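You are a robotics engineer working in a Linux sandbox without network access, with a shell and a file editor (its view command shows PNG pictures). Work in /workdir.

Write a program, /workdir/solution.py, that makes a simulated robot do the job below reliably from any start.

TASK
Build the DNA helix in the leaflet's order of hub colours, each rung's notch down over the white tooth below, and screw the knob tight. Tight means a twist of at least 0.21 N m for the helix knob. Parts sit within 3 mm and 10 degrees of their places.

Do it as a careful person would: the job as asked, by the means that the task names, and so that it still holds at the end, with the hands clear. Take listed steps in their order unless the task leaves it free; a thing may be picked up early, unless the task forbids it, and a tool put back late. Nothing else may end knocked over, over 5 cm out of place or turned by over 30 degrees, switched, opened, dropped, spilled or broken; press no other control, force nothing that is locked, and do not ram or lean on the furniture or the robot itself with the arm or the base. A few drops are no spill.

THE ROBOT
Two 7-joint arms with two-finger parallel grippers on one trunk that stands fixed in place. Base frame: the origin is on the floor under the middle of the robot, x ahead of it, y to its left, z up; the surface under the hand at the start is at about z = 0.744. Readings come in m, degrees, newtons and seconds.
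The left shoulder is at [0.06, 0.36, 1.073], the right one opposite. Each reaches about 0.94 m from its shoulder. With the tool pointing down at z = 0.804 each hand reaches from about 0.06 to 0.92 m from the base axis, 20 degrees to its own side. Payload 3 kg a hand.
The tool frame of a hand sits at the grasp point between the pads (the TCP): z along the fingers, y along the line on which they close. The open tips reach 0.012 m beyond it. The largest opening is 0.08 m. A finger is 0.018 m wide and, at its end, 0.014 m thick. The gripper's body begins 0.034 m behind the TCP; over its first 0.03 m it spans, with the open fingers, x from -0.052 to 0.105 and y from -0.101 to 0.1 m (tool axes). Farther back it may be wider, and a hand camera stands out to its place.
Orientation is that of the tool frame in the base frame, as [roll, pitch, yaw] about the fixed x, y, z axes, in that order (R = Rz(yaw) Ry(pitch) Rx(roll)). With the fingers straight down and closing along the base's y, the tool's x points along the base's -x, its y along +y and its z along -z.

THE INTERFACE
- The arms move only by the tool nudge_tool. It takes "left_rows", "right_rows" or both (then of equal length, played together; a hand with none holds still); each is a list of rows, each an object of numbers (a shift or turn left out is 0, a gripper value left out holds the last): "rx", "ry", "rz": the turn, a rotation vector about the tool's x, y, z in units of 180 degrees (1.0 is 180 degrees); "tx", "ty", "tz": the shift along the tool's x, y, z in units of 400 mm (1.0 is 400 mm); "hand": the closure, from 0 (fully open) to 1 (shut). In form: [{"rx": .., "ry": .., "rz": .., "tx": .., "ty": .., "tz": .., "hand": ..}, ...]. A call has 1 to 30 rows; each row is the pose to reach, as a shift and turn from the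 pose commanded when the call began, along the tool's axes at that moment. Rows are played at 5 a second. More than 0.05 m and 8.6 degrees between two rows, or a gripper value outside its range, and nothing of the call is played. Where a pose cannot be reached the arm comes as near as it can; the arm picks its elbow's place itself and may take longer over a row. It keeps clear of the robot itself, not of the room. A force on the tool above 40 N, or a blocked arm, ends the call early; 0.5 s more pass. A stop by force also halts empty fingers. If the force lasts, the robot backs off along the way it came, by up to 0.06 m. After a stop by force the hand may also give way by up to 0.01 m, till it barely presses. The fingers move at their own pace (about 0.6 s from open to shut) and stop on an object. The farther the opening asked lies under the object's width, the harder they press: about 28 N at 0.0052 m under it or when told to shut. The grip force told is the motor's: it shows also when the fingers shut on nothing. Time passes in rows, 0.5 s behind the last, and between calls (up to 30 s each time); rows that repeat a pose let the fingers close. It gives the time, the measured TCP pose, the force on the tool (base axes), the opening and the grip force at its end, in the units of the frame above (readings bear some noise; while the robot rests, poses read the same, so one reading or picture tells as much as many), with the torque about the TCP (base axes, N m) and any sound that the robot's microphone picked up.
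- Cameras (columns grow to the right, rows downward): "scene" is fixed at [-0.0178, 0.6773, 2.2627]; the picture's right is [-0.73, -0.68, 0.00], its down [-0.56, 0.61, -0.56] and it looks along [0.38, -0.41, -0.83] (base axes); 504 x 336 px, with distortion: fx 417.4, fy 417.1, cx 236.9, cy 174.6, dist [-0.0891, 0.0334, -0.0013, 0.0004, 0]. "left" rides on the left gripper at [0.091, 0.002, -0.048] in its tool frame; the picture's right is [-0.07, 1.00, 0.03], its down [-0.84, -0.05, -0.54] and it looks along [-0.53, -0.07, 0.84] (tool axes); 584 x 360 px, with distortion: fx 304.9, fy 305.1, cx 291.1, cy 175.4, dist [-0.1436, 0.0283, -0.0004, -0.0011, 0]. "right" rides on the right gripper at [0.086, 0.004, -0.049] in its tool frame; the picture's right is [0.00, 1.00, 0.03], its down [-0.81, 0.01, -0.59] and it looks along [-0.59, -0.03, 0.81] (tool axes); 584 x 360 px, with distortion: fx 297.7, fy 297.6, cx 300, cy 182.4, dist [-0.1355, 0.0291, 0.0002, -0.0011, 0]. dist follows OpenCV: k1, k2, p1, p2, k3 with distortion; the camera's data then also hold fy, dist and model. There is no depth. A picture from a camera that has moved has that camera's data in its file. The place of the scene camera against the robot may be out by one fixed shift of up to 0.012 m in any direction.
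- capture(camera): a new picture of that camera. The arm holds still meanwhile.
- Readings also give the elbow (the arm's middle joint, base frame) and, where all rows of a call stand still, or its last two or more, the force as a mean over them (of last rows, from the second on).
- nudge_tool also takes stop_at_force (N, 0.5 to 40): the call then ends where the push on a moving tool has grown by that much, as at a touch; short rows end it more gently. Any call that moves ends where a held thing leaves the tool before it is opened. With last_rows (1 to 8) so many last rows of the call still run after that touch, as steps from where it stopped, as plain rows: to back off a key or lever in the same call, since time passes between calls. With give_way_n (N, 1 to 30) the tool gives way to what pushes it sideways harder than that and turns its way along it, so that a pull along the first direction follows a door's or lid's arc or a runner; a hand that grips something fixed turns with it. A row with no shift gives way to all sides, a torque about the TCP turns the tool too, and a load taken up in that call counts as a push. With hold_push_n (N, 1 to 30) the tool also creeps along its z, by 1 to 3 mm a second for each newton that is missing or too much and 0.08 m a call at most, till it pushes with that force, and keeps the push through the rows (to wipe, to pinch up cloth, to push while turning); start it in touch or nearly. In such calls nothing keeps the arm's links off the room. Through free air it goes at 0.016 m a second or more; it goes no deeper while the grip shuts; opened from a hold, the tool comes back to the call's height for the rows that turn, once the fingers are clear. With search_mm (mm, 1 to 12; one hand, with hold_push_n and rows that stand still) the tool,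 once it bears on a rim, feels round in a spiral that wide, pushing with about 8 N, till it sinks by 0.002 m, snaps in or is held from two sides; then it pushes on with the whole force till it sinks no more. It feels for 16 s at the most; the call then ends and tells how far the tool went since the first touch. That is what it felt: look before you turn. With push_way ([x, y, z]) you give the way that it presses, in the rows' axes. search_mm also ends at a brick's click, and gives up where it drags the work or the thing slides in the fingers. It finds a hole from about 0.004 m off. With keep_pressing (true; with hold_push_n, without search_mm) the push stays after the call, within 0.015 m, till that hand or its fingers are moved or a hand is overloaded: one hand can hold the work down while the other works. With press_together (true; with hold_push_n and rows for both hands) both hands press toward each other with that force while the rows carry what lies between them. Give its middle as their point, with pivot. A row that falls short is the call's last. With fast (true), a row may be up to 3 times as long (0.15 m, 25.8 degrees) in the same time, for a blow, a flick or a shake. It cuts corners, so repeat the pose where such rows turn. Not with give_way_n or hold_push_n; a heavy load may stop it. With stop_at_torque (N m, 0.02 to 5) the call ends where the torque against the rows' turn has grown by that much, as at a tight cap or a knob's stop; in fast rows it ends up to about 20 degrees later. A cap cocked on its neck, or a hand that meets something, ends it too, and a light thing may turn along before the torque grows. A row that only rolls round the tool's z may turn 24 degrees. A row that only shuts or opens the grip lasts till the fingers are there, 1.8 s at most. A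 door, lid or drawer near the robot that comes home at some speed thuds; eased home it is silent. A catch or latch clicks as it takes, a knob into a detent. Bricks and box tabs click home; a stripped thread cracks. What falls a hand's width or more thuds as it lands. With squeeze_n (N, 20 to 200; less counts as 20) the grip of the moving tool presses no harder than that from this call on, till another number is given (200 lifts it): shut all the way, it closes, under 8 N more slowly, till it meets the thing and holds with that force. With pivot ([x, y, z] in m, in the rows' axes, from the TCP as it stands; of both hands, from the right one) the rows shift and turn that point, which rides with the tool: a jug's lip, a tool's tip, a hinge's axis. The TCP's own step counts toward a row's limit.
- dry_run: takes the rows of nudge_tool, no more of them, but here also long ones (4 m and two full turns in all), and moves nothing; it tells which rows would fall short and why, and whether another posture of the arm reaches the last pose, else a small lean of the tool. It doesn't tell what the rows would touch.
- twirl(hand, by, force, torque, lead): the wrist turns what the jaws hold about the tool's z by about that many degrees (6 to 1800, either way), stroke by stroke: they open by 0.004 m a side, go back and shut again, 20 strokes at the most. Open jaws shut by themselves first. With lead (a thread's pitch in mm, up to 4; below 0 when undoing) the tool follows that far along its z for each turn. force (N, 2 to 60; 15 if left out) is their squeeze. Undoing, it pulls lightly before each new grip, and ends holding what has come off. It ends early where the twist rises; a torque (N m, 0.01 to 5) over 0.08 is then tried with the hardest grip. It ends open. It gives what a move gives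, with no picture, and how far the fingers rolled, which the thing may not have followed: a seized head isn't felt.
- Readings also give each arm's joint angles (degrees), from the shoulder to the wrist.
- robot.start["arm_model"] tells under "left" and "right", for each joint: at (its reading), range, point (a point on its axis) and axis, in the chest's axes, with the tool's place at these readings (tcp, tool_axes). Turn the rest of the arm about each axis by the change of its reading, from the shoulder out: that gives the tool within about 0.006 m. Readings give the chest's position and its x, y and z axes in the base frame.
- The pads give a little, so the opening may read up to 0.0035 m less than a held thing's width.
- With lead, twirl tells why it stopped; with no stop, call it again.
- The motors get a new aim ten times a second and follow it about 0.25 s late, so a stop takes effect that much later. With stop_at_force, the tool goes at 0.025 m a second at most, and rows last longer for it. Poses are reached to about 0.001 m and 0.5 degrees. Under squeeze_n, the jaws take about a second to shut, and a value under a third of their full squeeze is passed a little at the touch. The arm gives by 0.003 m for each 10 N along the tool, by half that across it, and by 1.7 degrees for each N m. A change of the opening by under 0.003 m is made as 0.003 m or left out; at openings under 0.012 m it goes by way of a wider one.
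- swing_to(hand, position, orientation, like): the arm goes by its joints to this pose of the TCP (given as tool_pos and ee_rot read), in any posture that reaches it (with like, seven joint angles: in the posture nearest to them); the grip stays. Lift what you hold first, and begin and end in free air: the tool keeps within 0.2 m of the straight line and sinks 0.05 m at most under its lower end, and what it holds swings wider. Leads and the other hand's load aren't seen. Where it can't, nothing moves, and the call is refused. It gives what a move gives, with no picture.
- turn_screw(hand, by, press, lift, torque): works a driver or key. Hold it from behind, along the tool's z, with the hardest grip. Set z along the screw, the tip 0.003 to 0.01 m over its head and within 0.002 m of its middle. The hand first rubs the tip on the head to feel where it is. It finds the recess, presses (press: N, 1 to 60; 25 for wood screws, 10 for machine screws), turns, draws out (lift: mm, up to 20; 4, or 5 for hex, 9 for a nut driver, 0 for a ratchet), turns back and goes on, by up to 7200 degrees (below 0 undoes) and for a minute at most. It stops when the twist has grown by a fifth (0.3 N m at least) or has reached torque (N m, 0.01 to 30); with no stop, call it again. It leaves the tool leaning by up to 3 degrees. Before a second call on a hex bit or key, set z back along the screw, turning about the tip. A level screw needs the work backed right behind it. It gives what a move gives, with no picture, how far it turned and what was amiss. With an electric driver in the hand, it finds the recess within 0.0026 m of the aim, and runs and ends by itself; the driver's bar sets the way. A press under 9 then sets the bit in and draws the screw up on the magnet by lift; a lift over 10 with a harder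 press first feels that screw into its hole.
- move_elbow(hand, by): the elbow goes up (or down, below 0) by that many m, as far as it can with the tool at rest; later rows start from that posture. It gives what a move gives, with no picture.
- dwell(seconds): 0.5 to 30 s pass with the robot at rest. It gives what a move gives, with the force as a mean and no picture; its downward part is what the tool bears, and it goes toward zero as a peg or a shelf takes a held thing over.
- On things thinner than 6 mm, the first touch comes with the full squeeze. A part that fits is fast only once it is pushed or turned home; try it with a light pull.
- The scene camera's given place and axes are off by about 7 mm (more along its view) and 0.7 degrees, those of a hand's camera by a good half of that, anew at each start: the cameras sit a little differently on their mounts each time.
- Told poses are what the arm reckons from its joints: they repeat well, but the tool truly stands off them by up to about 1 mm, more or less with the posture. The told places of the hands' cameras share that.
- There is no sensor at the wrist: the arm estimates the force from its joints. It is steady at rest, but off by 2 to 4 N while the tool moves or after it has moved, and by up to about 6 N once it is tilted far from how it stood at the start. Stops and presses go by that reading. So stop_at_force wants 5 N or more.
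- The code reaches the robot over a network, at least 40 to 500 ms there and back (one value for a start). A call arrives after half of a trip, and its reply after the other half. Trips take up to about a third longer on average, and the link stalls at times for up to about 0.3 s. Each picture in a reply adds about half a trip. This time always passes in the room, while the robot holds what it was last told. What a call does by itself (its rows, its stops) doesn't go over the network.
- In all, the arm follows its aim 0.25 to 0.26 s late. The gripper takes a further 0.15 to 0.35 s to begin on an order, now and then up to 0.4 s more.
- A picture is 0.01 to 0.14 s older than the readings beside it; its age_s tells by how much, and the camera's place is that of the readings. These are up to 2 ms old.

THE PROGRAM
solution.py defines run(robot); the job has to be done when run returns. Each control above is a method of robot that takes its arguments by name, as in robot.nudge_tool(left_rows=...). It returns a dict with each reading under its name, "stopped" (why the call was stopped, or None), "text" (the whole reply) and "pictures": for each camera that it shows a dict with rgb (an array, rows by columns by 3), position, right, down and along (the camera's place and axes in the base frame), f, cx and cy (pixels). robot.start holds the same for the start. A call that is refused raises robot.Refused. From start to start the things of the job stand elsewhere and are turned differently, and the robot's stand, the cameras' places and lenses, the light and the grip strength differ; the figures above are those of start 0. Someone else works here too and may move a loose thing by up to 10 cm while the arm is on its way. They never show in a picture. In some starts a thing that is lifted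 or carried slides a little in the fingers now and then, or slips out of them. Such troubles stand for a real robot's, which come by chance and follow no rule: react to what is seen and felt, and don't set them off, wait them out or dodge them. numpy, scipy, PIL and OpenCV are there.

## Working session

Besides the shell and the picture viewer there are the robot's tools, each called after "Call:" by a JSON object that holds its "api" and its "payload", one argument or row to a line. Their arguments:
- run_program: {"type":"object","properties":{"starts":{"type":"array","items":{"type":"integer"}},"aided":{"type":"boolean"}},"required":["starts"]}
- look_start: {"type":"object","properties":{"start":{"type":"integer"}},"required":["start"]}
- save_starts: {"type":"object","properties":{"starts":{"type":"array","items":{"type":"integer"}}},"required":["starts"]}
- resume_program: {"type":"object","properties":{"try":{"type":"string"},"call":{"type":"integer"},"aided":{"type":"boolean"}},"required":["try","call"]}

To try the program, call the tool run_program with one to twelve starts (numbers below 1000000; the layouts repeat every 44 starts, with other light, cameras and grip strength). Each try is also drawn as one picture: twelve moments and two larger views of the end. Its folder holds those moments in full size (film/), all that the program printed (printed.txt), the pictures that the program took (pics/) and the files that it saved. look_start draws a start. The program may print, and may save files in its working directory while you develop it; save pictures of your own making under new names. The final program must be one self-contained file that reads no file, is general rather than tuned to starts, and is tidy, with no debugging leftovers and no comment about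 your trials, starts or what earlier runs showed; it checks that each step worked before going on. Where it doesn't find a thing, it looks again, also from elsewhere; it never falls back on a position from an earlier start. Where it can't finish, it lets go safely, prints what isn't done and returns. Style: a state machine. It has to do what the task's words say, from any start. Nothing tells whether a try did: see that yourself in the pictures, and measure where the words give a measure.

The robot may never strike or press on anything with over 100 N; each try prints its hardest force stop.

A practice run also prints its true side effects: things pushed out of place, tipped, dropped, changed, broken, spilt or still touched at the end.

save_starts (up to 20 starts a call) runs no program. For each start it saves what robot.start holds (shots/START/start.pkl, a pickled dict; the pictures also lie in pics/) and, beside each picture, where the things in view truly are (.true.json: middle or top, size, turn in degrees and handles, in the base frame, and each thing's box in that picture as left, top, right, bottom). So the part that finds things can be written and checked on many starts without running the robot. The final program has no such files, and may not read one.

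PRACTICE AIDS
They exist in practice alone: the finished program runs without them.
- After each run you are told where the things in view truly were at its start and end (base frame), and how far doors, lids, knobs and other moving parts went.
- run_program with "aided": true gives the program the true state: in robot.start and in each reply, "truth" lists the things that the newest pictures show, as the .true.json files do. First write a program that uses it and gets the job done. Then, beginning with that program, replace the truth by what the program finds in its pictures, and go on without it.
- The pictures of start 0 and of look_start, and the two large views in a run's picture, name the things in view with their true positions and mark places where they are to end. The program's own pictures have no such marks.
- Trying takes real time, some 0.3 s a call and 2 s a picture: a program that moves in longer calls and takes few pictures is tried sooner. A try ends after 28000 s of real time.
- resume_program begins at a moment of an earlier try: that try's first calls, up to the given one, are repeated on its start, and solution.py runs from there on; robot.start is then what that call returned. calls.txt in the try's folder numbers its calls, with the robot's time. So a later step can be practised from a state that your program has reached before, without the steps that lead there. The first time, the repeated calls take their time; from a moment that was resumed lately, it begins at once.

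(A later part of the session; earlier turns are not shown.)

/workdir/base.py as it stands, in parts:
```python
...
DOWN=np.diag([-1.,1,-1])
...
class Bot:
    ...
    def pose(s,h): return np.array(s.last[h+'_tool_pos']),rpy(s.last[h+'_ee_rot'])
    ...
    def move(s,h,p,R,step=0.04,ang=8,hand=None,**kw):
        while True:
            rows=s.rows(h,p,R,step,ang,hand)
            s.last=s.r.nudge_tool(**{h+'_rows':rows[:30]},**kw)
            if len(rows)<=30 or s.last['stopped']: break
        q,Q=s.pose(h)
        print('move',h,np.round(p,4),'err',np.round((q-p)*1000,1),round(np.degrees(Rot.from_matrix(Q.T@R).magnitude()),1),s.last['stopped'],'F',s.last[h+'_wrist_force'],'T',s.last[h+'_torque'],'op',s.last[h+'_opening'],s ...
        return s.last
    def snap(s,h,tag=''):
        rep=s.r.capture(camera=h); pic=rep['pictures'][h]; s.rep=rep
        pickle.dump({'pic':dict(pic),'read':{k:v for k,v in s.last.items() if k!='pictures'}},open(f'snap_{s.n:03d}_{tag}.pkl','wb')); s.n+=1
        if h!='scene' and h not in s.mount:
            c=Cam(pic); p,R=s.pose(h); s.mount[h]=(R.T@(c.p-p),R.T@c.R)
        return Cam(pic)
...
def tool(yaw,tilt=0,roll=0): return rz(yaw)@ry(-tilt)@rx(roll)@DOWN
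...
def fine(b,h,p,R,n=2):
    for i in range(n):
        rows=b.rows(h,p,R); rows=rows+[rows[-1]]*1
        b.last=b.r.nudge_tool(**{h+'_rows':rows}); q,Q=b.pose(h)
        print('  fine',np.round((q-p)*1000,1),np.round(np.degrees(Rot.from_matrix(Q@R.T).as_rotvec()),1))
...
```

View /workdir/tmp/a.png

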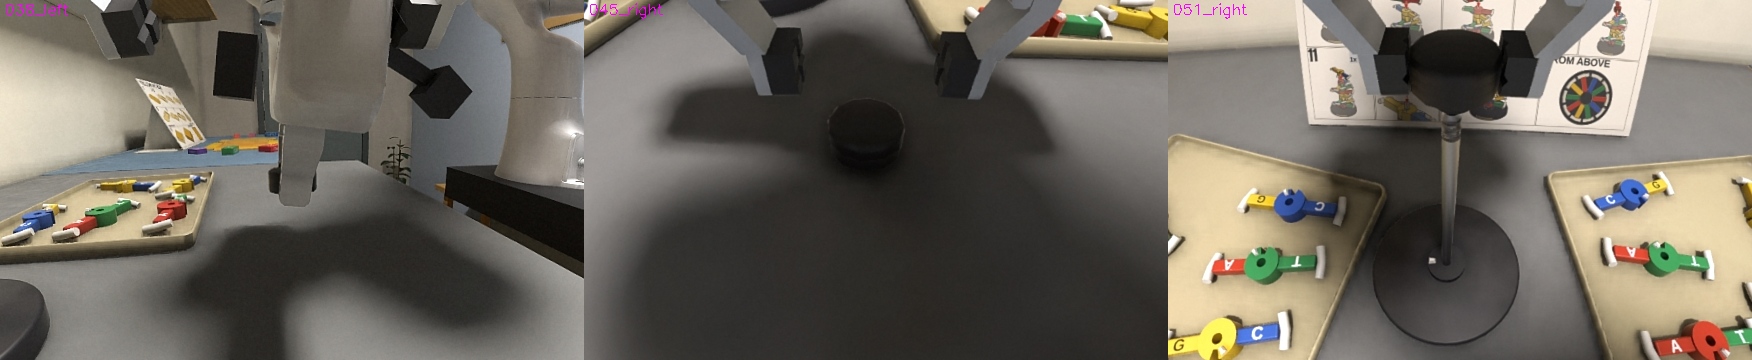

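```bash
mkdir -p /workdir/src; cd /workdir; cat > src/p1_geometry.py <<'E'
"""Builds the DNA helix in the leaflet's order and screws the knob tight.

Each rung is fetched from its tray and laid on the bare table, taken again by one bar with
the hand leaning away from the hub (so that the hand passes the rod), lined up over the rod
while the other hand's camera watches, and led all the way down on to the tooth below.
Lengths are in metres, angles in degrees, and places in the base frame unless told otherwise.
"""
from collections import Counter, namedtuple
from dataclasses import dataclass, field, replace
from functools import cached_property, lru_cache
from itertools import product

import cv2
import numpy as np
from scipy.optimize import least_squares, minimize
from scipy.spatial.transform import Rotation

# ---------------------------------------------------------------------------- the kit
# A rung's own frame: origin under the hub, the bar of the hub's colour along -x, the notch
# along -y. The stand's frame is that of the lowest rung, at the height of the table.
RUNG_COUNT = 10
TWIST = 36.0
HUB_RADIUS, HUB_HEIGHT, HOLE_RADIUS = 0.016, 0.015, 0.0045
BAR_END, BAR_HALF_WIDTH, BAR_HALF_HEIGHT = 0.049, 0.0065, 0.0055
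CAP_ORBIT, CAP_RADIUS, CAP_ARC, CAP_RISE = 0.0515, 0.0035, 15.0, 0.003
TOOTH_ORBIT, TOOTH_HEIGHT = 0.012, 0.004
BASE_RADIUS, BASE_HEIGHT, COLLAR_TOP = 0.065, 0.014, 0.022
ROD_RADIUS, ROD_TOP = 0.004, 0.191
KNOB_RADIUS, KNOB_STEM, KNOB_HEIGHT = 0.016, 0.007, 0.021
TRAY_HALF, TRAY_FLOOR, TRAY_RIM, TRAY_WALL = (0.155, 0.1125), 0.004, 0.016, 0.004
SHEET_WIDTH, SHEET_HEIGHT, SHEET_LEAN = 0.42, 0.29, 25.0
PARTNER = {"red": "green", "green": "red", "blue": "yellow", "yellow": "blue"}
HUE = {"red": 33.0, "yellow": 78.0, "green": 160.0, "blue": 251.0}

# ---------------------------------------------------------------------------- geometry
UP = np.array([0.0, 0.0, 1.0])
FINGERS_DOWN = np.diag([-1.0, 1.0, -1.0])


def wrap(angle):
    return (angle + 180.0) % 360.0 - 180.0


def unit(vector):
    return vector / np.linalg.norm(vector)


def heading(angle):
    """The level unit vector(s) at this bearing."""
    angle = np.radians(angle)
    return np.stack([np.cos(angle), np.sin(angle), np.zeros_like(angle)], axis=-1)


def bearing(vector):
    return np.degrees(np.arctan2(vector[1], vector[0]))


def gap(a, b):
    """The level distance between two points."""
    return float(np.hypot(a[0] - b[0], a[1] - b[1]))


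def turned(yaw=0.0, pitch=0.0, roll=0.0):
    """Rz(yaw) Ry(pitch) Rx(roll)."""
    angles = np.radians([yaw, pitch, roll])
    (cz, cy, cx), (sz, sy, sx) = np.cos(angles), np.sin(angles)
    return np.array([[cz * cy, cz * sy * sx - sz * cx, cz * sy * cx + sz * sx],
                     [sz * cy, sz * sy * sx + cz * cx, sz * sy * cx - cz * sx],
                     [-sy, cy * sx, cy * cx]])


class Frame(namedtuple("Frame", "R p")):
    """A rigid placement: axes as the columns of R, origin p."""

    def __call__(self, points):
        return np.asarray(points) @ self.R.T + self.p

    def __matmul__(self, inner):
        return Frame(self.R @ inner.R, self(inner.p))

    def inverse(self):
        return Frame(self.R.T, -self.R.T @ self.p)


def placed(p, yaw=0.0, pitch=0.0, roll=0.0):
    return Frame(turned(yaw, pitch, roll), np.asarray(p, float))


@dataclass(eq=False)
class Thing:
    """Something that stands upright: p is the middle of its underside."""
    p: np.ndarray
    yaw: float = 0.0
    colour: str = ""

    @property
    def frame(self):
        return placed(self.p, self.yaw)


@dataclass(frozen=True, eq=False)
class Pose:
    """A place of the TCP. At yaw 0 the hand's camera looks along +x; a positive tilt swings
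    the fingers forward, which brings the camera down. Yaw counts on past a half turn."""
    p: np.ndarray
    yaw: float
    tilt: float = 0.0
    roll: float = 0.0

    @cached_property
    def frame(self):
        return Frame(turned(self.yaw, -self.tilt, self.roll) @ FINGERS_DOWN, self.p)

    def shifted(self, shift):
        return replace(self, p=self.p + shift)

    def at_height(self, z):
        return self.shifted(UP * (z - self.p[2]))

    def towards(self, goal, step, turn):
        """Evenly spaced poses up to the goal, no more than step and turn apart."""
        swing = np.array([goal.yaw - self.yaw, goal.tilt - self.tilt, goal.roll - self.roll])
        shift = goal.p - self.p
        count = int(np.ceil(max(np.linalg.norm(shift) / step, np.linalg.norm(swing) / turn, 1)))
        start = np.array([self.yaw, self.tilt, self.roll])
        return [Pose(self.p + shift * share, *(start + swing * share))
                for share in np.arange(1, count + 1) / count]
E
cat > e1.py <<'E'
def run(robot):
    b=Bot(robot); up=np.array([0,0,1.])
    T={}
    for t in robot.start['truth']: T.setdefault(t['name'],[]).append(t)
    st=T['helix stand'][0]; z0=st['foot_top_z'][0]; S=np.array([*st['centre'][:2],z0])
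    rungs=np.array([t['centre'] for t in T['helix rung']]); K=np.array(T['helix knob'][0]['centre'])
    park={'left':[0.4,max(0.42,S[1]+0.4),1.06],'right':[0.4,min(-0.42,S[1]-0.4),1.06]}
    def mv(h,p,R):
        b.move(h,p,R); fine(b,h,p,R,1)
    def look(h,t,d,R,off=(0,0)):
        cp,cR=b.mount[h]; v=R@cR@unit([off[0],off[1],1]); mv(h,np.asarray(t)-v*d-R@cp,R)
    b.move('right',park['right'],DOWN)
    for h,s in (('left',1),('right',-1)):
        sh=np.array([.06,.36*s,1.073])
        mv(h,[0.62,-0.05+0.25*s,1.12],tool(0,-10)); b.snap(h,'survey')
        mv(h,[0.58,S[1]+0.08*s,1.10],tool(0,22)); b.snap(h,'ahead')
        if (h=='left')==(S[1]>-0.06):
            look(h,[S[0]+0.27,S[1],z0+0.2],0.36,tool(0,28),(0,-0.1)); b.snap(h,'leaflet')
        mine=rungs[(rungs[:,1]-S[1])*s>0]; c=mine[np.argsort(np.linalg.norm(mine-sh,axis=1))[:3]].mean(0)
        az=np.degrees(np.arctan2(*(c-sh)[1::-1]))
        look(h,c,0.33,tool(az,0))
        for yaw,tilt,d in ((0,0,0.3),(40*s,-15,0.24),(80*s,0,0.22),(0,20,0.3),(0,-25,0.2),(-40*s,15,0.36),(-80*s,-25,0.36)):
            look(h,c,d,tool(az+yaw,tilt)); b.snap(h,'cal')
        look(h,c,0.36,tool(az,0))
        if np.linalg.norm((S-sh)[:2])<0.8:
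            az=np.degrees(np.arctan2(*(S-sh)[1::-1]))
            for yaw in (-50*s,10*s):
                look(h,S+up*0.11,0.27,tool(az+yaw,12),(0,-0.05)); b.snap(h,'stand')
            look(h,S+up*0.02,0.2,tool(az+10*s,15),(0,0.05)); b.snap(h,'collar')
            look(h,S+up*0.11,0.3,tool(az,12))
        if h=='right':
            az=np.degrees(np.arctan2(*(K-sh)[1::-1]))
            look(h,K,0.33,tool(az,12)); look(h,K,0.18,tool(az,12)); b.snap(h,'knob'); look(h,K,0.33,tool(az,12))
        # camera corner against the table
        P=np.array([S[0]-0.12,S[1],z0+0.26]); b.move(h,P,tool(0,20)); R=tool(0,45); b.move(h,P-[0,0,0.19],R)
        b.move(h,P-[0,0,0.24],R,step=0.0017,stop_at_force=5); b.last=robot.dwell(seconds=0.5); print('CAMTOUCH',h,b.pose(h)[0][2]-z0,b.last[h+'_wrist_force'],b.last[h+'_ee_rot'])
        b.move(h,P,tool(0,20)); b.move(h,park[h],DOWN)
E
cat base.py e1.py > solution.py
```

```text
(no output)
```

Call:
{"api": "run_program", "payload": {
  "starts": [1,2,4,5,9,24],
  "aided": true
}}

```text
start 1: the program ran to its end; ended at 135 s after 96 calls; force stops 0; side effects: none; picture: runs/010_start1/film.png
truly, at the start (base frame, m): helix stand middle [0.765, -0.041, 0.836], turned -98.0 degrees; helix rung middle [0.786, -0.215, 0.754], turned -82.0 degrees; helix rung middle [0.753, 0.165, 0.754], turned -84.0 degrees; helix rung middle [0.583, 0.307, 0.754], turned 100.0 degrees; helix rung middle [0.868, -0.221, 0.754], turned -85.0 degrees; helix rung middle [0.662, 0.293, 0.754], turned 123.0 degrees; helix rung middle [0.722, -0.365, 0.754], turned 95.0 degrees; helix rung middle [0.611, 0.169, 0.754], turned 122.0 degrees; helix rung middle [0.719, -0.214, 0.754], turned -95.0 degrees; helix rung middle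 [0.787, -0.344, 0.754], turned 74.0 degrees; helix rung middle [0.685, 0.155, 0.754], turned 117.0 degrees; helix knob middle [0.845, -0.343, 0.755], turned -9.0 degrees; left rung tray middle [0.674, 0.23, 0.749], turned -82.0 degrees; right rung tray middle [0.786, -0.281, 0.749], turned -94.0 degrees; helix leaflet middle [0.943, 0.132, 0.873], turned -78.0 degrees
truly, at the end (base frame, m): helix stand middle [0.765, -0.041, 0.836], turned -98.0 degrees; helix rung middle [0.786, -0.215, 0.754], turned -82.0 degrees; helix rung middle [0.753, 0.165, 0.754], turned -84.0 degrees; helix rung middle [0.583, 0.307, 0.754], turned 100.0 degrees; helix rung middle [0.868, -0.221, 0.754], turned -85.0 degrees; helix rung middle [0.662, 0.293, 0.754], turned 123.0 degrees; helix rung middle [0.722, -0.365, 0.754], turned 95.0 degrees; helix rung middle [0.611, 0.169, 0.754], turned 122.0 degrees; helix rung middle [0.719, -0.214, 0.754], turned -95.0 degrees; helix rung middle [0.787, -0.344, 0.754], turned 74.0 degrees; helix rung middle [0.685, 0.155, 0.754], turned 117.0 degrees; helix knob middle [0.845, -0.343, 0.755], turned -9.0 degrees
F [0.5, 0.5, -1.4] T [-0.07, 0.01, 0.14] op 0.08 0.1
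  fine [-6.4 -0.7  1.4] [ 0.2 -1.5 -0.1]
move right [ 0.63   -0.4254  0.9825] err [0.1 0.6 0.2] 0.3 None F [1.2, 0.6, -0.5] T [0.09, 0.0, 0.03] op 0.08 0.0
  fine [-0.  -0.6  0.7] [-0.1  0.3  0.1]
move right [ 0.7501 -0.2862  1.0337] err [-0.2 -0.2 -0.2] 0.2 None F [1.5, -1.3, -0.3] T [0.04, 0.19, -0.25] op 0.08 0.0
  fine [ 0.1  1.2 -0.3] [ 0.1  0.1 -0. ]
move right [ 0.6452 -0.3205  1.0168] err [ 0.5 -0.2  0.1] 0.4 None F [1.3, -0.3, -0.3] T [0.09, -0.04, 0.18] op 0.08 0.1
  fine [-0.1 -0.2 -0.5] [-0.3 -0.1  0.2]
move right [ 0.7462 -0.1184  1.0303] err [ 0.6 -0.   1.3] 0.4 None F [1.2, -1.1, -1.6] T [0.19, 0.07, 0.06] op 0.08 0.1
  fine [ 0.4 -0.  -0. ] [-0.1 -0.2 -0.1]
move right [ 0.6886 -0.0634  1.0303] err [-0.6 -1.  -0. ] 0.6 None F [0.4, -0.5, 0.9] T [0.03, 0.03, 0.06] op 0.08 0.2
  fine [ 0.4  0.7 -0.2] [-0.2 -0.   0.2]
move right [ 0.7121 -0.0572  0.8703] err [-1.   0.6 -0.1] 0.1 None F [2.2, -0.4, 0.3] T [0.02, 0.17, 0.06] op 0.08 0.0
  fine [-0.1 -0.1  0.4] [-0.   0.1 -0.1]
move right [ 0.6664 -0.0901  1.0435] err [ 0.3 -1.3 -0.1] 0.3 None F [1.5, 1.4, -1.2] T [0.03, 0.16, -0.01] op 0.08 0.0
  fine [1.2 0.4 0.3] [0.2 0.4 0.2]
move right [ 0.7148 -0.3505  0.9696] err [-1.1 -0.7  1.7] 0.3 None F [1.1, 1.2, 0.7] T [0.11, 0.03, 0.0] op 0.08 0.0
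  fine [0.2 0.1 0.2] [-0.2  0.2 -0.2]
move right [ 0.8163 -0.3453  0.8593] err [-0.6  0.9 -0.8] 0.3 None F [1.3, 1.4, -1.7] T [-0.03, -0.14, -0.06] op 0.08 0.0
  fine [-0.2 -0.7  0.4] [ 0.  -0.4  0.4]
move right [ 0.7148 -0.3505  0.9696] err [ 0.1  0.6 -0.6] 0.5 None F [3.1, -0.2, -2.6] T [0.37, 0.34, 0.14] op 0.08 0.2
  fine [0.1 0.6 0.5] [0.1 0.5 0.3]
move right [ 0.645 -0.041  1.001] err [1.  0.5 0.6] 0.6 None F [0.0, -0.1, -1.0] T [0.36, -0.01, -0.03] op 0.08 0.0
move right [ 0.645 -0.041  0.811] err [-1.1 -0.3  0. ] 0.5 None F [-0.5, -2.6, 0.0] T [0.4, 0.01, 0.11] op 0.08 0.1
move right [ 0.645 -0.041  0.761] err [-0.1 -0.3 11.8] 0.5 stopped in row 26 (right hand): the force on the tool changed by as much as was asked; the commanded pose now lies on the row's line, as far along as the tool got F [-1.5, -0.4, 1.1] T [0.39, -0.1, -0.11] op 0.08 0.0
CAMTOUCH right 0.03190000000000004 [-1.9, -0.6, 0.9] [-179.9, 44.6, 179.9]
move right [ 0.645 -0.041  1.001] err [-1.6 -1.   0.1] 0.2 None F [2.8, -0.5, -1.1] T [0.17, 0.06, -0.11] op 0.08 0.2
move right [ 0.4   -0.441  1.06 ] err [ 0.2  0.9 -0.8] 0.6 None F [0.9, -0.2, 0.8] T [0.27, 0.09, 0.02] op 0.08 0.0

start 2: the program ran to its end; ended at 155 s after 107 calls; force stops 0; side effects: none; picture: runs/010_start2/film.png
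truly, at the start (base frame, m): helix stand middle [0.649, -0.043, 0.835], turned 25.0 degrees; helix rung middle [0.711, -0.216, 0.753], turned 108.0 degrees; helix rung middle [0.789, -0.219, 0.753], turned 125.0 degrees; helix rung middle [0.741, -0.359, 0.753], turned 97.0 degrees; helix rung middle [0.858, -0.206, 0.753], turned -67.0 degrees; helix rung middle [0.776, 0.193, 0.753], turned 112.0 degrees; helix rung middle [0.8, -0.372, 0.753], turned 97.0 degrees; helix rung middle [0.63, 0.142, 0.753], turned -71.0 degrees; helix rung middle [0.663, 0.302, 0.753], turned -58.0 degrees; helix rung middle [0.591, 0.29, 0.753], turned -67.0 degrees; helix rung middle [0.695, 0.175, 0.753], turned -57.0 degrees; helix knob middle [0.866, -0.299, 0.754], turned 7.0 degrees; left rung tray middle [0.679, 0.221, 0.748], turned -71.0 degrees
truly, at the end (base frame, m): helix stand middle [0.649, -0.043, 0.835], turned 25.0 degrees; helix rung middle [0.711, -0.216, 0.753], turned 108.0 degrees; helix rung middle [0.789, -0.219, 0.753], turned 125.0 degrees; helix rung middle [0.741, -0.359, 0.753], turned 97.0 degrees; helix rung middle [0.858, -0.206, 0.753], turned -67.0 degrees; helix rung middle [0.776, 0.193, 0.753], turned 112.0 degrees; helix rung middle [0.8, -0.372, 0.753], turned 97.0 degrees; helix rung middle [0.63, 0.142, 0.753], turned -71.0 degrees; helix rung middle [0.663, 0.302, 0.753], turned -58.0 degrees; helix rung middle [0.591, 0.29, 0.753], turned -67.0 degrees; helix rung middle [0.695, 0.175, 0.753], turned -57.0 degrees; helix knob middle [0.866, -0.299, 0.754], turned 7.0 degrees
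15] op 0.0801 0.1
  fine [-12.    0.6   2.6] [ 0.3 -2.7  0.1]
move right [ 0.627  -0.4178  0.9864] err [-0.4 -1.2  0.2] 0.4 None F [1.3, -1.2, -1.4] T [0.13, -0.21, 0.01] op 0.0801 0.1
  fine [ 0.5  0.8 -0.4] [-0.1  0.5 -0.2]
move right [ 0.7423 -0.2871  1.0346] err [-0.7  0.7  0.3] 0.4 None F [1.4, 0.5, -0.7] T [-0.1, 0.08, -0.07] op 0.0801 0.1
  fine [ 0.1 -0.7  0.3] [0.3 0.1 0.2]
move right [ 0.656  -0.3102  1.0198] err [-0.5  0.2  0.4] 0.3 None F [1.3, -0.7, 0.2] T [0.14, 0.08, 0.08] op 0.0801 0.1
  fine [-0.5  0.2  0.5] [-0.2  0.1 -0.1]
move right [ 0.6254 -0.1171  1.0331] err [-0.2  0.6 -0.5] 0.4 None F [-1.0, -2.5, 0.7] T [0.34, -0.25, 0.04] op 0.0801 0.0
  fine [ 0.2 -0.9  0.4] [0.1 0.1 0.1]
move right [ 0.573  -0.0597  1.0331] err [-0.2  0.5 -0.6] 0.4 None F [1.4, -1.7, -0.9] T [0.25, -0.08, 0.11] op 0.0801 0.1
  fine [ 0.1  0.9 -0.3] [-0.1 -0.3 -0.1]
move right [ 0.5963 -0.0564  0.8728] err [-1.  -0.3  0.8] 0.4 None F [1.3, -1.2, 0.6] T [0.26, 0.01, -0.18] op 0.0801 0.0
  fine [ 0.2 -0.3 -0.7] [ 0.2 -0.2  0. ]
move right [ 0.5501 -0.0863  1.0467] err [0.2 0.3 0.2] 0.2 None F [0.6, 0.0, -0.3] T [0.1, -0.23, -0.03] op 0.0801 0.0
  fine [0.5 0.8 0.4] [0.  0.  0.3]
move right [ 0.738  -0.2985  0.9731] err [-0.1 -1.1  0.3] 0.4 None F [1.6, -1.2, -0.9] T [0.22, -0.03, 0.06] op 0.0801 0.1
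  fine [-0.2  0.2 -0.1] [-0.1 -0.4 -0.3]
move right [ 0.8382 -0.2977  0.8614] err [-0.2  0.5  0.9] 0.2 None F [1.6, -1.5, 1.0] T [0.12, 0.11, 0.14] op 0.0801 0.0
  fine [ 0.4 -0.2 -1.3] [-0.2 -0.   0.1]
move right [ 0.738  -0.2985  0.9731] err [-0.7 -0.3  0.1] 0.3 None F [1.9, -0.9, 1.1] T [0.18, 0.1, -0.12] op 0.0801 0.1
  fine [-0.6 -0.3  0.2] [0.3 0.  0. ]
move right [ 0.529 -0.043  1.   ] err [ 1.1  1.2 -0.9] 0.4 None F [1.6, -1.4, 0.3] T [0.38, 0.02, 0.23] op 0.0801 0.0
move right [ 0.529 -0.043  0.81 ] err [ 0.2 -0.7  0.4] 0.3 None F [2.5, -2.8, 1.5] T [0.31, -0.17, 0.39] op 0.0801 0.1
move right [ 0.529 -0.043  0.76 ] err [ 0.   0.3 13.4] 0.3 stopped in row 24 (right hand): the force on the tool changed by as much as was asked; the commanded pose now lies on the row's line, as far along as the tool got F [3.3, -2.0, 2.8] T [0.11, 0.1, 0.16] op 0.0801 0.1
CAMTOUCH right 0.033499999999999974 [3.4, -2.0, 2.8] [-180.0, 44.7, 179.9]
move right [ 0.529 -0.043  1.   ] err [-0.1  1.4 -0.1] 0.1 None F [0.8, -1.2, -0.2] T [0.15, -0.17, 0.13] op 0.0801 0.1
move right [ 0.4   -0.443  1.06 ] err [-1.5  0.  -0.9] 0.4 None F [0.7, 1.0, 0.4] T [-0.08, 0.09, 0.05] op 0.0801 0.0

start 4: the program ran to its end; ended at 158 s after 107 calls; force stops 0; side effects: none; picture: runs/010_start4/film.png
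truly, at the start (base frame, m): helix stand middle [0.698, -0.042, 0.845], turned 168.0 degrees; helix rung middle [0.823, -0.344, 0.763], turned -57.0 degrees; helix rung middle [0.846, 0.203, 0.763], turned 95.0 degrees; helix rung middle [0.885, -0.195, 0.763], turned 111.0 degrees; helix rung middle [0.758, -0.345, 0.763], turned 108.0 degrees; helix rung middle [0.776, 0.161, 0.763], turned 89.0 degrees; helix rung middle [0.739, -0.218, 0.763], turned 124.0 degrees; helix rung middle [0.712, 0.155, 0.763], turned 99.0 degrees; helix rung middle [0.771, 0.318, 0.763], turned -178.0 degrees; helix rung middle [0.662, 0.276, 0.763], turned 114.0 degrees; helix rung middle [0.812, -0.19, 0.763], turned -90.0 degrees; helix knob middle [0.891, -0.352, 0.764], turned 85.0 degrees; right rung tray middle [0.817, -0.282, 0.757], turned -82.0 degrees; left rung tray middle [0.763, 0.227, 0.757], turned -72.0 degrees
truly, at the end (base frame, m): helix stand middle [0.698, -0.042, 0.845], turned 168.0 degrees; helix rung middle [0.823, -0.344, 0.763], turned -57.0 degrees; helix rung middle [0.846, 0.203, 0.763], turned 95.0 degrees; helix rung middle [0.885, -0.195, 0.763], turned 111.0 degrees; helix rung middle [0.758, -0.345, 0.763], turned 108.0 degrees; helix rung middle [0.776, 0.161, 0.763], turned 89.0 degrees; helix rung middle [0.739, -0.218, 0.763], turned 124.0 degrees; helix rung middle [0.712, 0.155, 0.763], turned 99.0 degrees; helix rung middle [0.771, 0.318, 0.763], turned -178.0 degrees; helix rung middle [0.662, 0.276, 0.763], turned 114.0 degrees; helix rung middle [0.812, -0.19, 0.763], turned -90.0 degrees; helix knob middle [0.891, -0.352, 0.764], turned 85.0 degrees
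-0.3] T [-0.15, 0.03, 0.02] op 0.08 0.1
  fine [-19.   -0.4   4.9] [ 0.2 -4.8  0.1]
move right [ 0.6361 -0.4052  0.9785] err [ 0.2 -0.7 -1.6] 0.5 None F [0.9, 0.7, 0.2] T [-0.04, 0.02, -0.02] op 0.08 0.1
  fine [-0.1  0.1  1. ] [-0.1  0.3 -0.1]
move right [ 0.751  -0.2918  1.0373] err [-0.  -0.4  0.5] 0.1 None F [-0.2, 1.1, 0.7] T [-0.16, -0.17, -0.29] op 0.08 0.1
  fine [ 0.6  0.2 -1. ] [ 0.2 -0.  -0.1]
move right [ 0.6635 -0.288   1.0152] err [ 0.2 -0.8  0.4] 0.2 None F [-0.2, 1.0, 0.0] T [-0.11, -0.08, -0.11] op 0.08 0.1
  fine [-0.8  0.8  0.2] [-0.1  0.2  0.3]
move right [ 0.6606 -0.12    1.0296] err [0.8 0.5 0. ] 0.5 None F [0.9, -0.1, 0.0] T [0.04, 0.1, -0.15] op 0.08 0.0
  fine [-0.2 -0.3 -0.2] [ 0.1  0.2 -0.1]
move right [ 0.6118 -0.0486  1.0296] err [ 0.  -0.3 -0.4] 0.4 None F [0.4, 0.5, -0.3] T [-0.13, 0.11, -0.02] op 0.08 0.1
  fine [-0.2  0.2 -0.6] [ 0.1  0.4 -0.1]
move right [ 0.6397 -0.0446  0.8711] err [0.7 0.9 1.1] 0.3 None F [-0.3, 0.5, 0.9] T [0.01, 0.1, -0.12] op 0.08 0.2
  fine [ 0.3 -0.8 -0.2] [0.1 0.  0.2]
move right [ 0.5857 -0.0759  1.0412] err [-1.3  0.5  0. ] 0.4 None F [1.3, 0.6, 0.1] T [-0.02, 0.17, -0.25] op 0.08 0.1
  fine [0.4 0.1 0.1] [-0.1  0.3  0.2]
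move right [ 0.7538 -0.3318  0.9671] err [-0.6 -0.2  0.3] 0.4 None F [0.9, 0.7, 0.3] T [-0.09, 0.16, -0.06] op 0.08 0.0
  fine [0.8 0.  0.9] [-0.   0.3 -0.4]
move right [ 0.8608 -0.3393  0.8623] err [-0.7  0.2 -1. ] 0.3 None F [-0.2, 1.2, 0.4] T [-0.11, 0.08, -0.14] op 0.08 0.1
  fine [ 0.6 -0.4  0.5] [ 0.1 -0.3 -0.2]
move right [ 0.7538 -0.3318  0.9671] err [-0.3  0.1  0.3] 0.2 None F [0.0, -0.1, 0.9] T [0.07, 0.11, 0.05] op 0.08 0.1
  fine [-0.2  0.2  0.3] [-0.1 -0.   0.1]
move right [ 0.578 -0.042  1.009] err [1.7 0.1 1.8] 0.5 None F [0.3, -0.1, -1.0] T [0.11, -0.07, 0.01] op 0.08 0.2
move right [ 0.578 -0.042  0.819] err [-0.6  0.3 -0.9] 0.5 None F [-0.5, 1.1, 0.7] T [-0.09, -0.04, -0.08] op 0.08 0.0
move right [ 0.578 -0.042  0.769] err [-0.5  0.7 13. ] 0.3 stopped in row 23 (right hand): the force on the tool changed by as much as was asked; the commanded pose now lies on the row's line, as far along as the tool got F [0.3, 0.8, 0.6] T [-0.09, 0.05, 0.0] op 0.08 0.0
CAMTOUCH right 0.03310000000000002 [0.0, 0.8, 0.6] [179.8, 44.8, 179.7]
move right [ 0.578 -0.042  1.009] err [ 0.1 -1.   0.1] 0.2 None F [-1.4, 1.1, -1.2] T [-0.09, -0.07, -0.17] op 0.08 0.1
move right [ 0.4   -0.442  1.06 ] err [-0.6  1.4 -0.6] 0.2 None F [-0.2, -0.2, 0.7] T [-0.07, 0.06, -0.12] op 0.08 0.1

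start 5: the program ran to its end; ended at 147 s after 107 calls; force stops 0; side effects: none; picture: runs/010_start5/film.png
truly, at the start (base frame, m): helix stand middle [0.621, -0.133, 0.829], turned 84.0 degrees; helix rung middle [0.714, 0.063, 0.747], turned -88.0 degrees; helix rung middle [0.743, 0.201, 0.747], turned -110.0 degrees; helix rung middle [0.686, 0.243, 0.747], turned -100.0 degrees; helix rung middle [0.69, -0.297, 0.747], turned 99.0 degrees; helix rung middle [0.687, -0.446, 0.747], turned 92.0 degrees; helix rung middle [0.781, 0.081, 0.747], turned 85.0 degrees; helix rung middle [0.615, -0.432, 0.747], turned 118.0 degrees; helix rung middle [0.755, -0.305, 0.747], turned -68.0 degrees; helix rung middle [0.609, -0.301, 0.747], turned -95.0 degrees; helix rung middle [0.653, 0.104, 0.747], turned -112.0 degrees; helix knob middle [0.759, -0.487, 0.748], turned 51.0 degrees; left rung tray middle [0.736, 0.142, 0.741], turned -102.0 degrees; right rung tray middle [0.685, -0.378, 0.741], turned -92.0 degrees
truly, at the end (base frame, m): helix stand middle [0.621, -0.133, 0.829], turned 84.0 degrees; helix rung middle [0.714, 0.063, 0.747], turned -88.0 degrees; helix rung middle [0.686, 0.243, 0.747], turned -100.0 degrees; helix rung middle [0.69, -0.297, 0.747], turned 99.0 degrees; helix rung middle [0.687, -0.446, 0.747], turned 92.0 degrees; helix rung middle [0.781, 0.081, 0.747], turned 85.0 degrees; helix rung middle [0.615, -0.432, 0.747], turned 118.0 degrees; helix rung middle [0.755, -0.305, 0.747], turned -68.0 degrees; helix rung middle [0.609, -0.301, 0.747], turned -95.0 degrees; helix rung middle [0.653, 0.104, 0.747], turned -112.0 degrees; helix knob middle [0.759, -0.487, 0.748], turned 51.0 degrees
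  fine [ 0.5  0.3 -0.4] [ 0.3 -0.   0.4]
move right [ 0.4949 -0.4746  0.9655] err [-0.4  1.1  0.2] 0.4 None F [1.0, 2.5, -0.8] T [-0.37, 0.15, 0.06] op 0.0802 0.1
  fine [0.7 0.6 0.1] [-0.   0.4 -0.1]
move right [ 0.6216 -0.3731  1.019 ] err [ 0.  -0.7  0.3] 0.4 None F [-1.8, 2.3, 2.4] T [-0.29, -0.18, 0.1] op 0.0802 0.1
  fine [-0.2  0.6  0.2] [ 0.   0.5 -0. ]
move right [ 0.5377 -0.3677  1.0002] err [-0.2 -1.2 -0.4] 0.5 None F [1.5, 1.8, 0.9] T [-0.49, 0.08, -0.01] op 0.0802 0.1
  fine [-0.3  0.5 -0.2] [-0.2 -0.1 -0. ]
move right [ 0.5846 -0.2041  1.0142] err [ 0.   0.6 -0.1] 0.8 None F [-2.4, 0.2, 0.6] T [-0.18, -0.37, -0.15] op 0.0802 0.0
  fine [-0.1 -0.1  0.1] [ 0.1 -0.1 -0.5]
move right [ 0.5412 -0.137   1.0142] err [-0.5 -0.  -0.3] 0.2 None F [-0.6, -0.9, 1.8] T [-0.07, -0.28, -0.04] op 0.0802 0.1
  fine [ 0.2 -0.6 -0.3] [-0.2 -0.   0.3]
move right [ 0.5674 -0.1332  0.8551] err [0.5 1.4 0.9] 0.6 None F [-2.9, 1.7, 1.8] T [-0.34, -0.37, -0.1] op 0.0802 0.1
  fine [-0.7 -0.6 -0.6] [-0.2  0.1 -0.1]
move right [ 0.5136 -0.1592  1.0266] err [-0.5 -0.3 -0.4] 0.4 None F [-1.0, 2.0, -0.8] T [-0.23, -0.19, -0.16] op 0.0802 0.1
  fine [0.2 0.  0.5] [ 0.1 -0.1  0.1]
move right [ 0.634  -0.4462  0.9532] err [-0.8 -1.1 -0.4] 0.4 None F [-1.7, 1.0, 1.8] T [-0.39, -0.13, 0.12] op 0.0802 0.1
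  fine [0.2 0.3 1.2] [-0.2 -0.1  0.1]
move right [ 0.7347 -0.4737  0.8454] err [-0.4 -0.2  0.3] 0.2 None F [-2.8, 2.3, 1.1] T [-0.41, -0.29, -0.08] op 0.0802 0.0
  fine [ 0.6 -0.3 -0.3] [-0.2 -0.1  0.1]
move right [ 0.634  -0.4462  0.9532] err [ 1.1  0.1 -0.2] 0.6 None F [-0.5, -0.2, 2.5] T [-0.1, -0.06, 0.01] op 0.0802 0.0
  fine [-1.4 -0.1 -0.4] [-0.2  0.  -0. ]
move right [ 0.501 -0.133  0.993] err [-1.2 -0.2  1.9] 0.2 None F [-1.9, 0.8, 1.7] T [-0.3, -0.24, -0.02] op 0.0802 0.0
move right [ 0.501 -0.133  0.803] err [1.2 0.6 1.1] 0.6 None F [-2.2, 0.3, 1.6] T [-0.24, -0.29, 0.13] op 0.0802 0.1
move right [ 0.501 -0.133  0.753] err [-0.4  0.1 12.5] 0.6 stopped in row 25 (right hand): the force on the tool changed by as much as was asked; the commanded pose now lies on the row's line, as far along as the tool got F [-2.9, 2.9, 2.5] T [-0.37, -0.01, -0.03] op 0.0802 0.1
CAMTOUCH right 0.03249999999999997 [-3.0, 2.5, 3.3] [179.8, 44.7, 179.8]
move right [ 0.501 -0.133  0.993] err [-1.1  0.1  0.2] 0.3 None F [-0.7, 1.1, -1.1] T [-0.33, -0.05, -0.01] op 0.0802 0.0
move right [ 0.4   -0.533  1.06 ] err [-1.4  1.2  1.3] 0.5 None F [0.2, 2.1, 2.1] T [-0.5, -0.1, 0.02] op 0.0802 0.1

start 9: the program ran to its end; ended at 148 s after 96 calls; force stops 0; side effects: none; picture: runs/010_start9/film.png
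truly, at the start (base frame, m): helix stand middle [0.743, -0.161, 0.845], turned -21.0 degrees; helix rung middle [0.792, -0.5, 0.763], turned 115.0 degrees; helix rung middle [0.639, 0.209, 0.763], turned 110.0 degrees; helix rung middle [0.757, 0.196, 0.763], turned 82.0 degrees; helix rung middle [0.67, -0.381, 0.763], turned 124.0 degrees; helix rung middle [0.791, -0.334, 0.763], turned 121.0 degrees; helix rung middle [0.773, 0.048, 0.763], turned -88.0 degrees; helix rung middle [0.728, -0.335, 0.763], turned 123.0 degrees; helix rung middle [0.725, -0.506, 0.763], turned -57.0 degrees; helix rung middle [0.632, 0.048, 0.763], turned 95.0 degrees; helix rung middle [0.703, 0.05, 0.763], turned 103.0 degrees; helix knob middle [0.815, -0.425, 0.764], turned -125.0 degrees; left rung tray middle [0.708, 0.124, 0.758], turned -85.0 degrees; right rung tray middle [0.761, -0.412, 0.758], turned -69.0 degrees; helix leaflet middle [0.978, -0.106, 0.882], turned -87.0 degrees
truly, at the end (base frame, m): helix stand middle [0.743, -0.161, 0.845], turned -21.0 degrees; helix rung middle [0.792, -0.5, 0.763], turned 115.0 degrees; helix rung middle [0.639, 0.209, 0.763], turned 110.0 degrees; helix rung middle [0.757, 0.196, 0.763], turned 82.0 degrees; helix rung middle [0.67, -0.381, 0.763], turned 124.0 degrees; helix rung middle [0.791, -0.334, 0.763], turned 121.0 degrees; helix rung middle [0.773, 0.048, 0.763], turned -88.0 degrees; helix rung middle [0.728, -0.335, 0.763], turned 123.0 degrees; helix rung middle [0.725, -0.506, 0.763], turned -57.0 degrees; helix rung middle [0.632, 0.048, 0.763], turned 95.0 degrees; helix rung middle [0.703, 0.05, 0.763], turned 103.0 degrees; helix knob middle [0.815, -0.425, 0.764], turned -125.0 degrees
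0.2, -1.4] T [-0.02, 0.0, -0.05] op 0.08 0.0
  fine [-0.2 -0.1  0.8] [-0.1  0.  -0.1]
move right [ 0.5687 -0.5291  0.9633] err [ 0.5 -0.8 -0.9] 0.6 None F [0.1, 0.1, 0.1] T [0.02, 0.32, -0.02] op 0.08 0.1
  fine [ 0.  -0.1 -0.4] [0.  0.3 0.2]
move right [ 0.7215 -0.4234  1.0347] err [ 0.2 -0.5  0.4] 0.2 None F [0.5, 0.0, -0.1] T [-0.02, 0.04, 0.22] op 0.08 0.0
  fine [ 0.2 -0.1 -0.7] [ 0.1 -0.1 -0.1]
move right [ 0.5808 -0.4155  1.0041] err [-0.  -0.1  1.3] 0.6 None F [0.7, 0.5, -0.1] T [0.24, 0.13, -0.04] op 0.08 0.1
  fine [0.4 0.  0. ] [ 0.1 -0.   0.4]
move right [ 0.7148 -0.2547  1.0195] err [-0.8  0.5 -0.5] 0.1 None F [0.6, -0.4, -0.2] T [0.07, 0.17, -0.04] op 0.08 0.0
  fine [-0.1 -0.2  0.6] [ 0.1 -0.1  0. ]
move right [ 0.6478 -0.1834  1.0195] err [ 0.  -0.5  0.5] 0.4 None F [0.1, -0.8, -1.0] T [0.2, 0.06, 0.01] op 0.08 0.1
  fine [ 0.4  0.9 -0.5] [-0.1  0.3  0.3]
move right [ 0.6788 -0.1773  0.8622] err [-0.2 -0.3  0.1] 0.2 None F [0.0, 0.2, -0.6] T [-0.04, 0.19, -0.07] op 0.08 0.1
  fine [-0.2 -0.2  0. ] [ 0.2 -0.1 -0.1]
move right [ 0.6235 -0.2106  1.0297] err [ 0.4  0.7 -0.1] 0.3 None F [0.1, -0.5, -0.4] T [0.2, 0.26, -0.07] op 0.08 0.0
  fine [0.4 1.  0. ] [-0.1  0.2  0.2]
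move right [ 0.6633 -0.4278  0.9536] err [-0.6 -0.9  1.2] 0.2 None F [0.6, -1.5, 0.6] T [0.3, 0.18, -0.06] op 0.08 0.1
  fine [ 0.1 -0.3  0.2] [-0.3 -0.3 -0. ]
move right [ 0.7752 -0.4293  0.8538] err [-0.6  0.8 -1. ] 0.3 None F [-1.0, 0.7, 0.1] T [-0.01, 0.03, -0.1] op 0.08 0.0
  fine [-0.2 -0.3  0.2] [ 0.1  0.1 -0.1]
move right [ 0.6633 -0.4278  0.9536] err [-0.5 -0.   0.3] 0.3 None F [0.4, 0.7, -0.6] T [0.1, 0.09, -0.09] op 0.08 0.0
  fine [ 1.1  0.6 -0.1] [-0.2  0.2 -0. ]
move right [ 0.623 -0.161  1.01 ] err [-1.4 -0.1  0.1] 0.1 None F [1.4, 0.8, -1.8] T [-0.07, 0.34, -0.19] op 0.08 0.1
move right [ 0.623 -0.161  0.82 ] err [-0.5  0.4  0.4] 0.2 None F [-0.9, 1.4, 0.0] T [-0.08, 0.34, -0.07] op 0.08 0.1
move right [ 0.623 -0.161  0.77 ] err [-0.2  0.6 12.2] 0.3 stopped in row 25 (right hand): the force on the tool changed by as much as was asked; the commanded pose now lies on the row's line, as far along as the tool got F [-0.7, 0.5, 2.4] T [0.01, 0.55, 0.11] op 0.08 0.0
CAMTOUCH right 0.032200000000000006 [-0.5, 0.6, 2.4] [179.9, 44.7, 179.9]
move right [ 0.623 -0.161  1.01 ] err [-0.4 -0.6  0.3] 0.8 None F [0.2, -0.1, 0.1] T [0.0, 0.25, 0.06] op 0.08 0.0
move right [ 0.4   -0.561  1.06 ] err [-0.5 -0.1  1. ] 0.3 None F [1.0, 0.6, -0.2] T [0.13, 0.22, 0.08] op 0.08 0.0

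start 24: the program ran to its end; ended at 149 s after 96 calls; force stops 0; side effects: none; picture: runs/010_start24/film.png
truly, at the start (base frame, m): helix stand middle [0.689, -0.273, 0.835], turned -48.0 degrees; helix rung middle [0.786, -0.068, 0.753], turned -85.0 degrees; helix rung middle [0.599, -0.434, 0.753], turned -92.0 degrees; helix rung middle [0.677, -0.447, 0.753], turned -91.0 degrees; helix rung middle [0.642, -0.577, 0.753], turned -99.0 degrees; helix rung middle [0.72, -0.054, 0.753], turned -103.0 degrees; helix rung middle [0.849, -0.085, 0.753], turned -94.0 degrees; helix rung middle [0.57, -0.578, 0.753], turned 74.0 degrees; helix rung middle [0.897, 0.091, 0.753], turned 156.0 degrees; helix rung middle [0.772, 0.072, 0.753], turned 74.0 degrees; helix rung middle [0.745, -0.485, 0.753], turned -103.0 degrees; helix knob middle [0.796, -0.584, 0.75], turned 114.0 degrees; right rung tray middle [0.664, -0.521, 0.748], turned -100.0 degrees
truly, at the end (base frame, m): helix stand middle [0.689, -0.273, 0.835], turned -48.0 degrees; helix rung middle [0.786, -0.068, 0.753], turned -85.0 degrees; helix rung middle [0.599, -0.434, 0.753], turned -92.0 degrees; helix rung middle [0.677, -0.447, 0.753], turned -91.0 degrees; helix rung middle [0.642, -0.577, 0.753], turned -99.0 degrees; helix rung middle [0.72, -0.054, 0.753], turned -103.0 degrees; helix rung middle [0.849, -0.085, 0.753], turned -94.0 degrees; helix rung middle [0.57, -0.578, 0.753], turned 74.0 degrees; helix rung middle [0.897, 0.091, 0.753], turned 156.0 degrees; helix rung middle [0.772, 0.072, 0.753], turned 74.0 degrees; helix rung middle [0.745, -0.485, 0.753], turned -103.0 degrees; helix knob middle [0.796, -0.584, 0.75], turned 114.0 degrees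; right rung tray middle [0.664, -0.521, 0.748], turned -100.0 degrees
e [-0.3 -0.6  0.3] [-0.1 -0.2 -0. ]
move right [ 0.4212 -0.5807  0.9505] err [ 0.1  0.2 -0.4] 0.1 None F [1.2, -0.5, -0.4] T [0.1, 0.04, -0.06] op 0.0801 0.0
  fine [ 0.3  0.7 -0.4] [ 0.1  0.1 -0.2]
move right [ 0.5752 -0.5342  1.0251] err [-0.5  0.2  0.5] 0.4 None F [-0.9, 0.7, -0.6] T [-0.1, -0.24, 0.02] op 0.0801 0.0
  fine [ 0.8 -0.1  0.4] [-0.  -0.3 -0.1]
move right [ 0.486  -0.4686  0.9924] err [-1.2 -0.1 -0.7] 0.1 None F [0.7, -0.2, 0.6] T [0.07, -0.07, 0.0] op 0.0801 0.0
  fine [ 0.2 -0.5  0.7] [ 0.1 -0.   0. ]
move right [ 0.6196 -0.3481  1.008 ] err [ 0.6  0.5 -0.3] 0.4 None F [0.2, -1.7, -1.3] T [0.11, -0.21, -0.09] op 0.0801 0.0
  fine [ 0.2 -0.1 -0.7] [-0.  -0.2  0.1]
move right [ 0.5892 -0.2505  1.008 ] err [-0.5 -0.3 -0.3] 0.6 None F [1.1, -1.0, -1.0] T [0.23, -0.18, -0.05] op 0.0801 0.1
  fine [0.3 0.9 0. ] [ 0.3  0.1 -0. ]
move right [ 0.6214 -0.2578  0.8512] err [-0.2 -0.9  0. ] 0.2 None F [-0.7, 0.9, 0.6] T [-0.12, -0.11, -0.11] op 0.0801 0.1
  fine [ 0.   0.2 -0.3] [0.1 0.2 0.1]
move right [ 0.5553 -0.2717  1.0177] err [-0.2  0.4  0.1] 0.6 None F [0.4, 0.6, -1.0] T [0.07, -0.11, -0.02] op 0.0801 0.1
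  fine [-0.1  0.4  0.3] [0.4 0.3 0.1]
move right [ 0.6541 -0.5184  0.9374] err [-0.9 -0.4  1.3] 0.3 None F [0.0, 0.0, -0.6] T [-0.03, 0.0, -0.02] op 0.0801 0.0
  fine [ 0.2 -0.1 -0.4] [-0.1  0.   0.2]
move right [ 0.7595 -0.5601  0.8392] err [ 0.1 -0.6  0.2] 0.4 None F [-0.6, 0.4, -0.4] T [-0.05, -0.23, -0.01] op 0.0801 0.0
  fine [-0.  -0.3 -0.2] [-0.2 -0.   0.2]
move right [ 0.6541 -0.5184  0.9374] err [-0.4  0.1 -0.1] 0.5 None F [0.5, -0.4, -0.4] T [0.16, -0.08, -0.07] op 0.0801 0.0
  fine [-0.2  0.3 -0.2] [-0.1  0.  -0.3]
move right [ 0.569 -0.273  1.   ] err [-0.4  0.2  0.4] 0.3 None F [1.0, -2.1, -1.3] T [0.23, -0.13, -0.02] op 0.0801 0.0
move right [ 0.569 -0.273  0.81 ] err [-0.3  1.   1. ] 0.2 None F [0.4, 0.2, -2.1] T [0.01, -0.35, -0.08] op 0.0801 0.0
move right [ 0.569 -0.273  0.76 ] err [-0.8 -0.9 12.1] 0.4 stopped in row 25 (right hand): the force on the tool changed by as much as was asked; the commanded pose now lies on the row's line, as far along as the tool got F [0.1, -0.2, -0.9] T [0.12, -0.04, -0.01] op 0.0801 0.0
CAMTOUCH right 0.032200000000000006 [0.1, -0.3, -0.8] [179.6, 44.7, 179.6]
move right [ 0.569 -0.273  1.   ] err [1.2 0.9 0.5] 0.5 None F [0.0, 0.2, -2.3] T [-0.02, -0.2, -0.14] op 0.0801 0.1
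move right [ 0.4   -0.673  1.06 ] err [-2.4  1.2 -0.9] 0.4 None F [1.0, 0.6, -0.6] T [-0.1, 0.06, -0.18] op 0.0801 0.0
```

```bash
cd /workdir; ls runs; grep -h CAMTOUCH runs/01*/printed.txt; grep -h "^move" runs/01*/printed.txt | python3 -c "
import sys,re
for l in sys.stdin:
    e=[float(x) for x in re.search(r'err \[(.*?)\]',l).group(1).split()]
    if max(map(abs,e))>4 and 'as much as' not in l: print(l[:150].strip())
"
```

```text
002_start1
005_start0
006_start0
007_start0
008_start0
009_start0
010_start1
010_start2
010_start24
010_start4
010_start5
010_start9
CAMTOUCH left 0.03190000000000004 [-1.9, 0.7, 1.5] [179.9, 44.9, 179.8]
CAMTOUCH right 0.03190000000000004 [-1.9, -0.6, 0.9] [-179.9, 44.6, 179.9]
CAMTOUCH left 0.03190000000000004 [0.9, 2.3, 2.0] [-180.0, 44.7, 179.7]
CAMTOUCH right 0.033499999999999974 [3.4, -2.0, 2.8] [-180.0, 44.7, 179.9]
CAMTOUCH left 0.032200000000000006 [3.3, -1.0, 1.3] [-179.9, 44.9, 179.9]
CAMTOUCH right 0.032200000000000006 [0.1, -0.3, -0.8] [179.6, 44.7, 179.6]
CAMTOUCH left 0.033399999999999985 [0.7, -1.4, -1.8] [179.8, 45.1, 179.6]
CAMTOUCH right 0.03310000000000002 [0.0, 0.8, 0.6] [179.8, 44.8, 179.7]
CAMTOUCH left 0.03249999999999997 [-0.2, 1.0, 2.3] [-179.8, 44.7, -180.0]
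CAMTOUCH right 0.03249999999999997 [-3.0, 2.5, 3.3] [179.8, 44.7, 179.8]
CAMTOUCH left 0.03269999999999995 [-0.7, 0.4, 2.3] [-180.0, 45.1, 179.9]
CAMTOUCH right 0.032200000000000006 [-0.5, 0.6, 2.4] [179.9, 44.7, 179.9]
move left [ 0.837  -0.0501  1.1478] err [-28.   10.7  -5.6] 0.8 None F [0.1, -0.8, 1.2] T [-0.06, 0.07, 0.09] op 0.08 0.1
move right [ 0.7805 -0.3068  0.8745] err [-6.8 -0.5  1.2] 1.4 None F [0.5, 0.5, -1.4] T [-0.07, 0.01, 0.14] op 0.08 0.1
move right [ 0.7912 -0.3088  0.8753] err [-12.6   0.1   3.3] 3.2 None F [-0.9, 0.3, -0.7] T [0.01, -0.15, -0.15] op 0.0801 0.1
move left [ 0.7478 -0.0091  0.9065] err [-11.4   7.8   6.6] 7.2 None F [-0.4, -0.3, 0.6] T [0.09, -0.17, -0.04] op 0.0801 0.0
move left [ 0.7835 -0.0212  0.8665] err [-46.7  25.9  13.5] 13.9 None F [-1.0, 0.5, 0.1] T [-0.11, -0.2, 0.03] op 0.0801 0.0
move left [ 0.7758 -0.0199  1.0242] err [-13.8  37.4 -13.5] 12.0 None F [-0.4, -0.6, 0.8] T [0.11, -0.02, -0.01] op 0.0801 0.1
move left [0.4  0.42 1.06] err [-4.5 -2.  -2.1] 0.6 None F [-0.4, -0.1, 0.5] T [0.16, -0.18, -0.14] op 0.0801 0.0
move right [ 0.8042 -0.2857  0.8793] err [-19.1  -0.6   4.5] 4.8 None F [0.6, 0.8, -0.3] T [-0.15, 0.03, 0.02] op 0.08 0.1
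```

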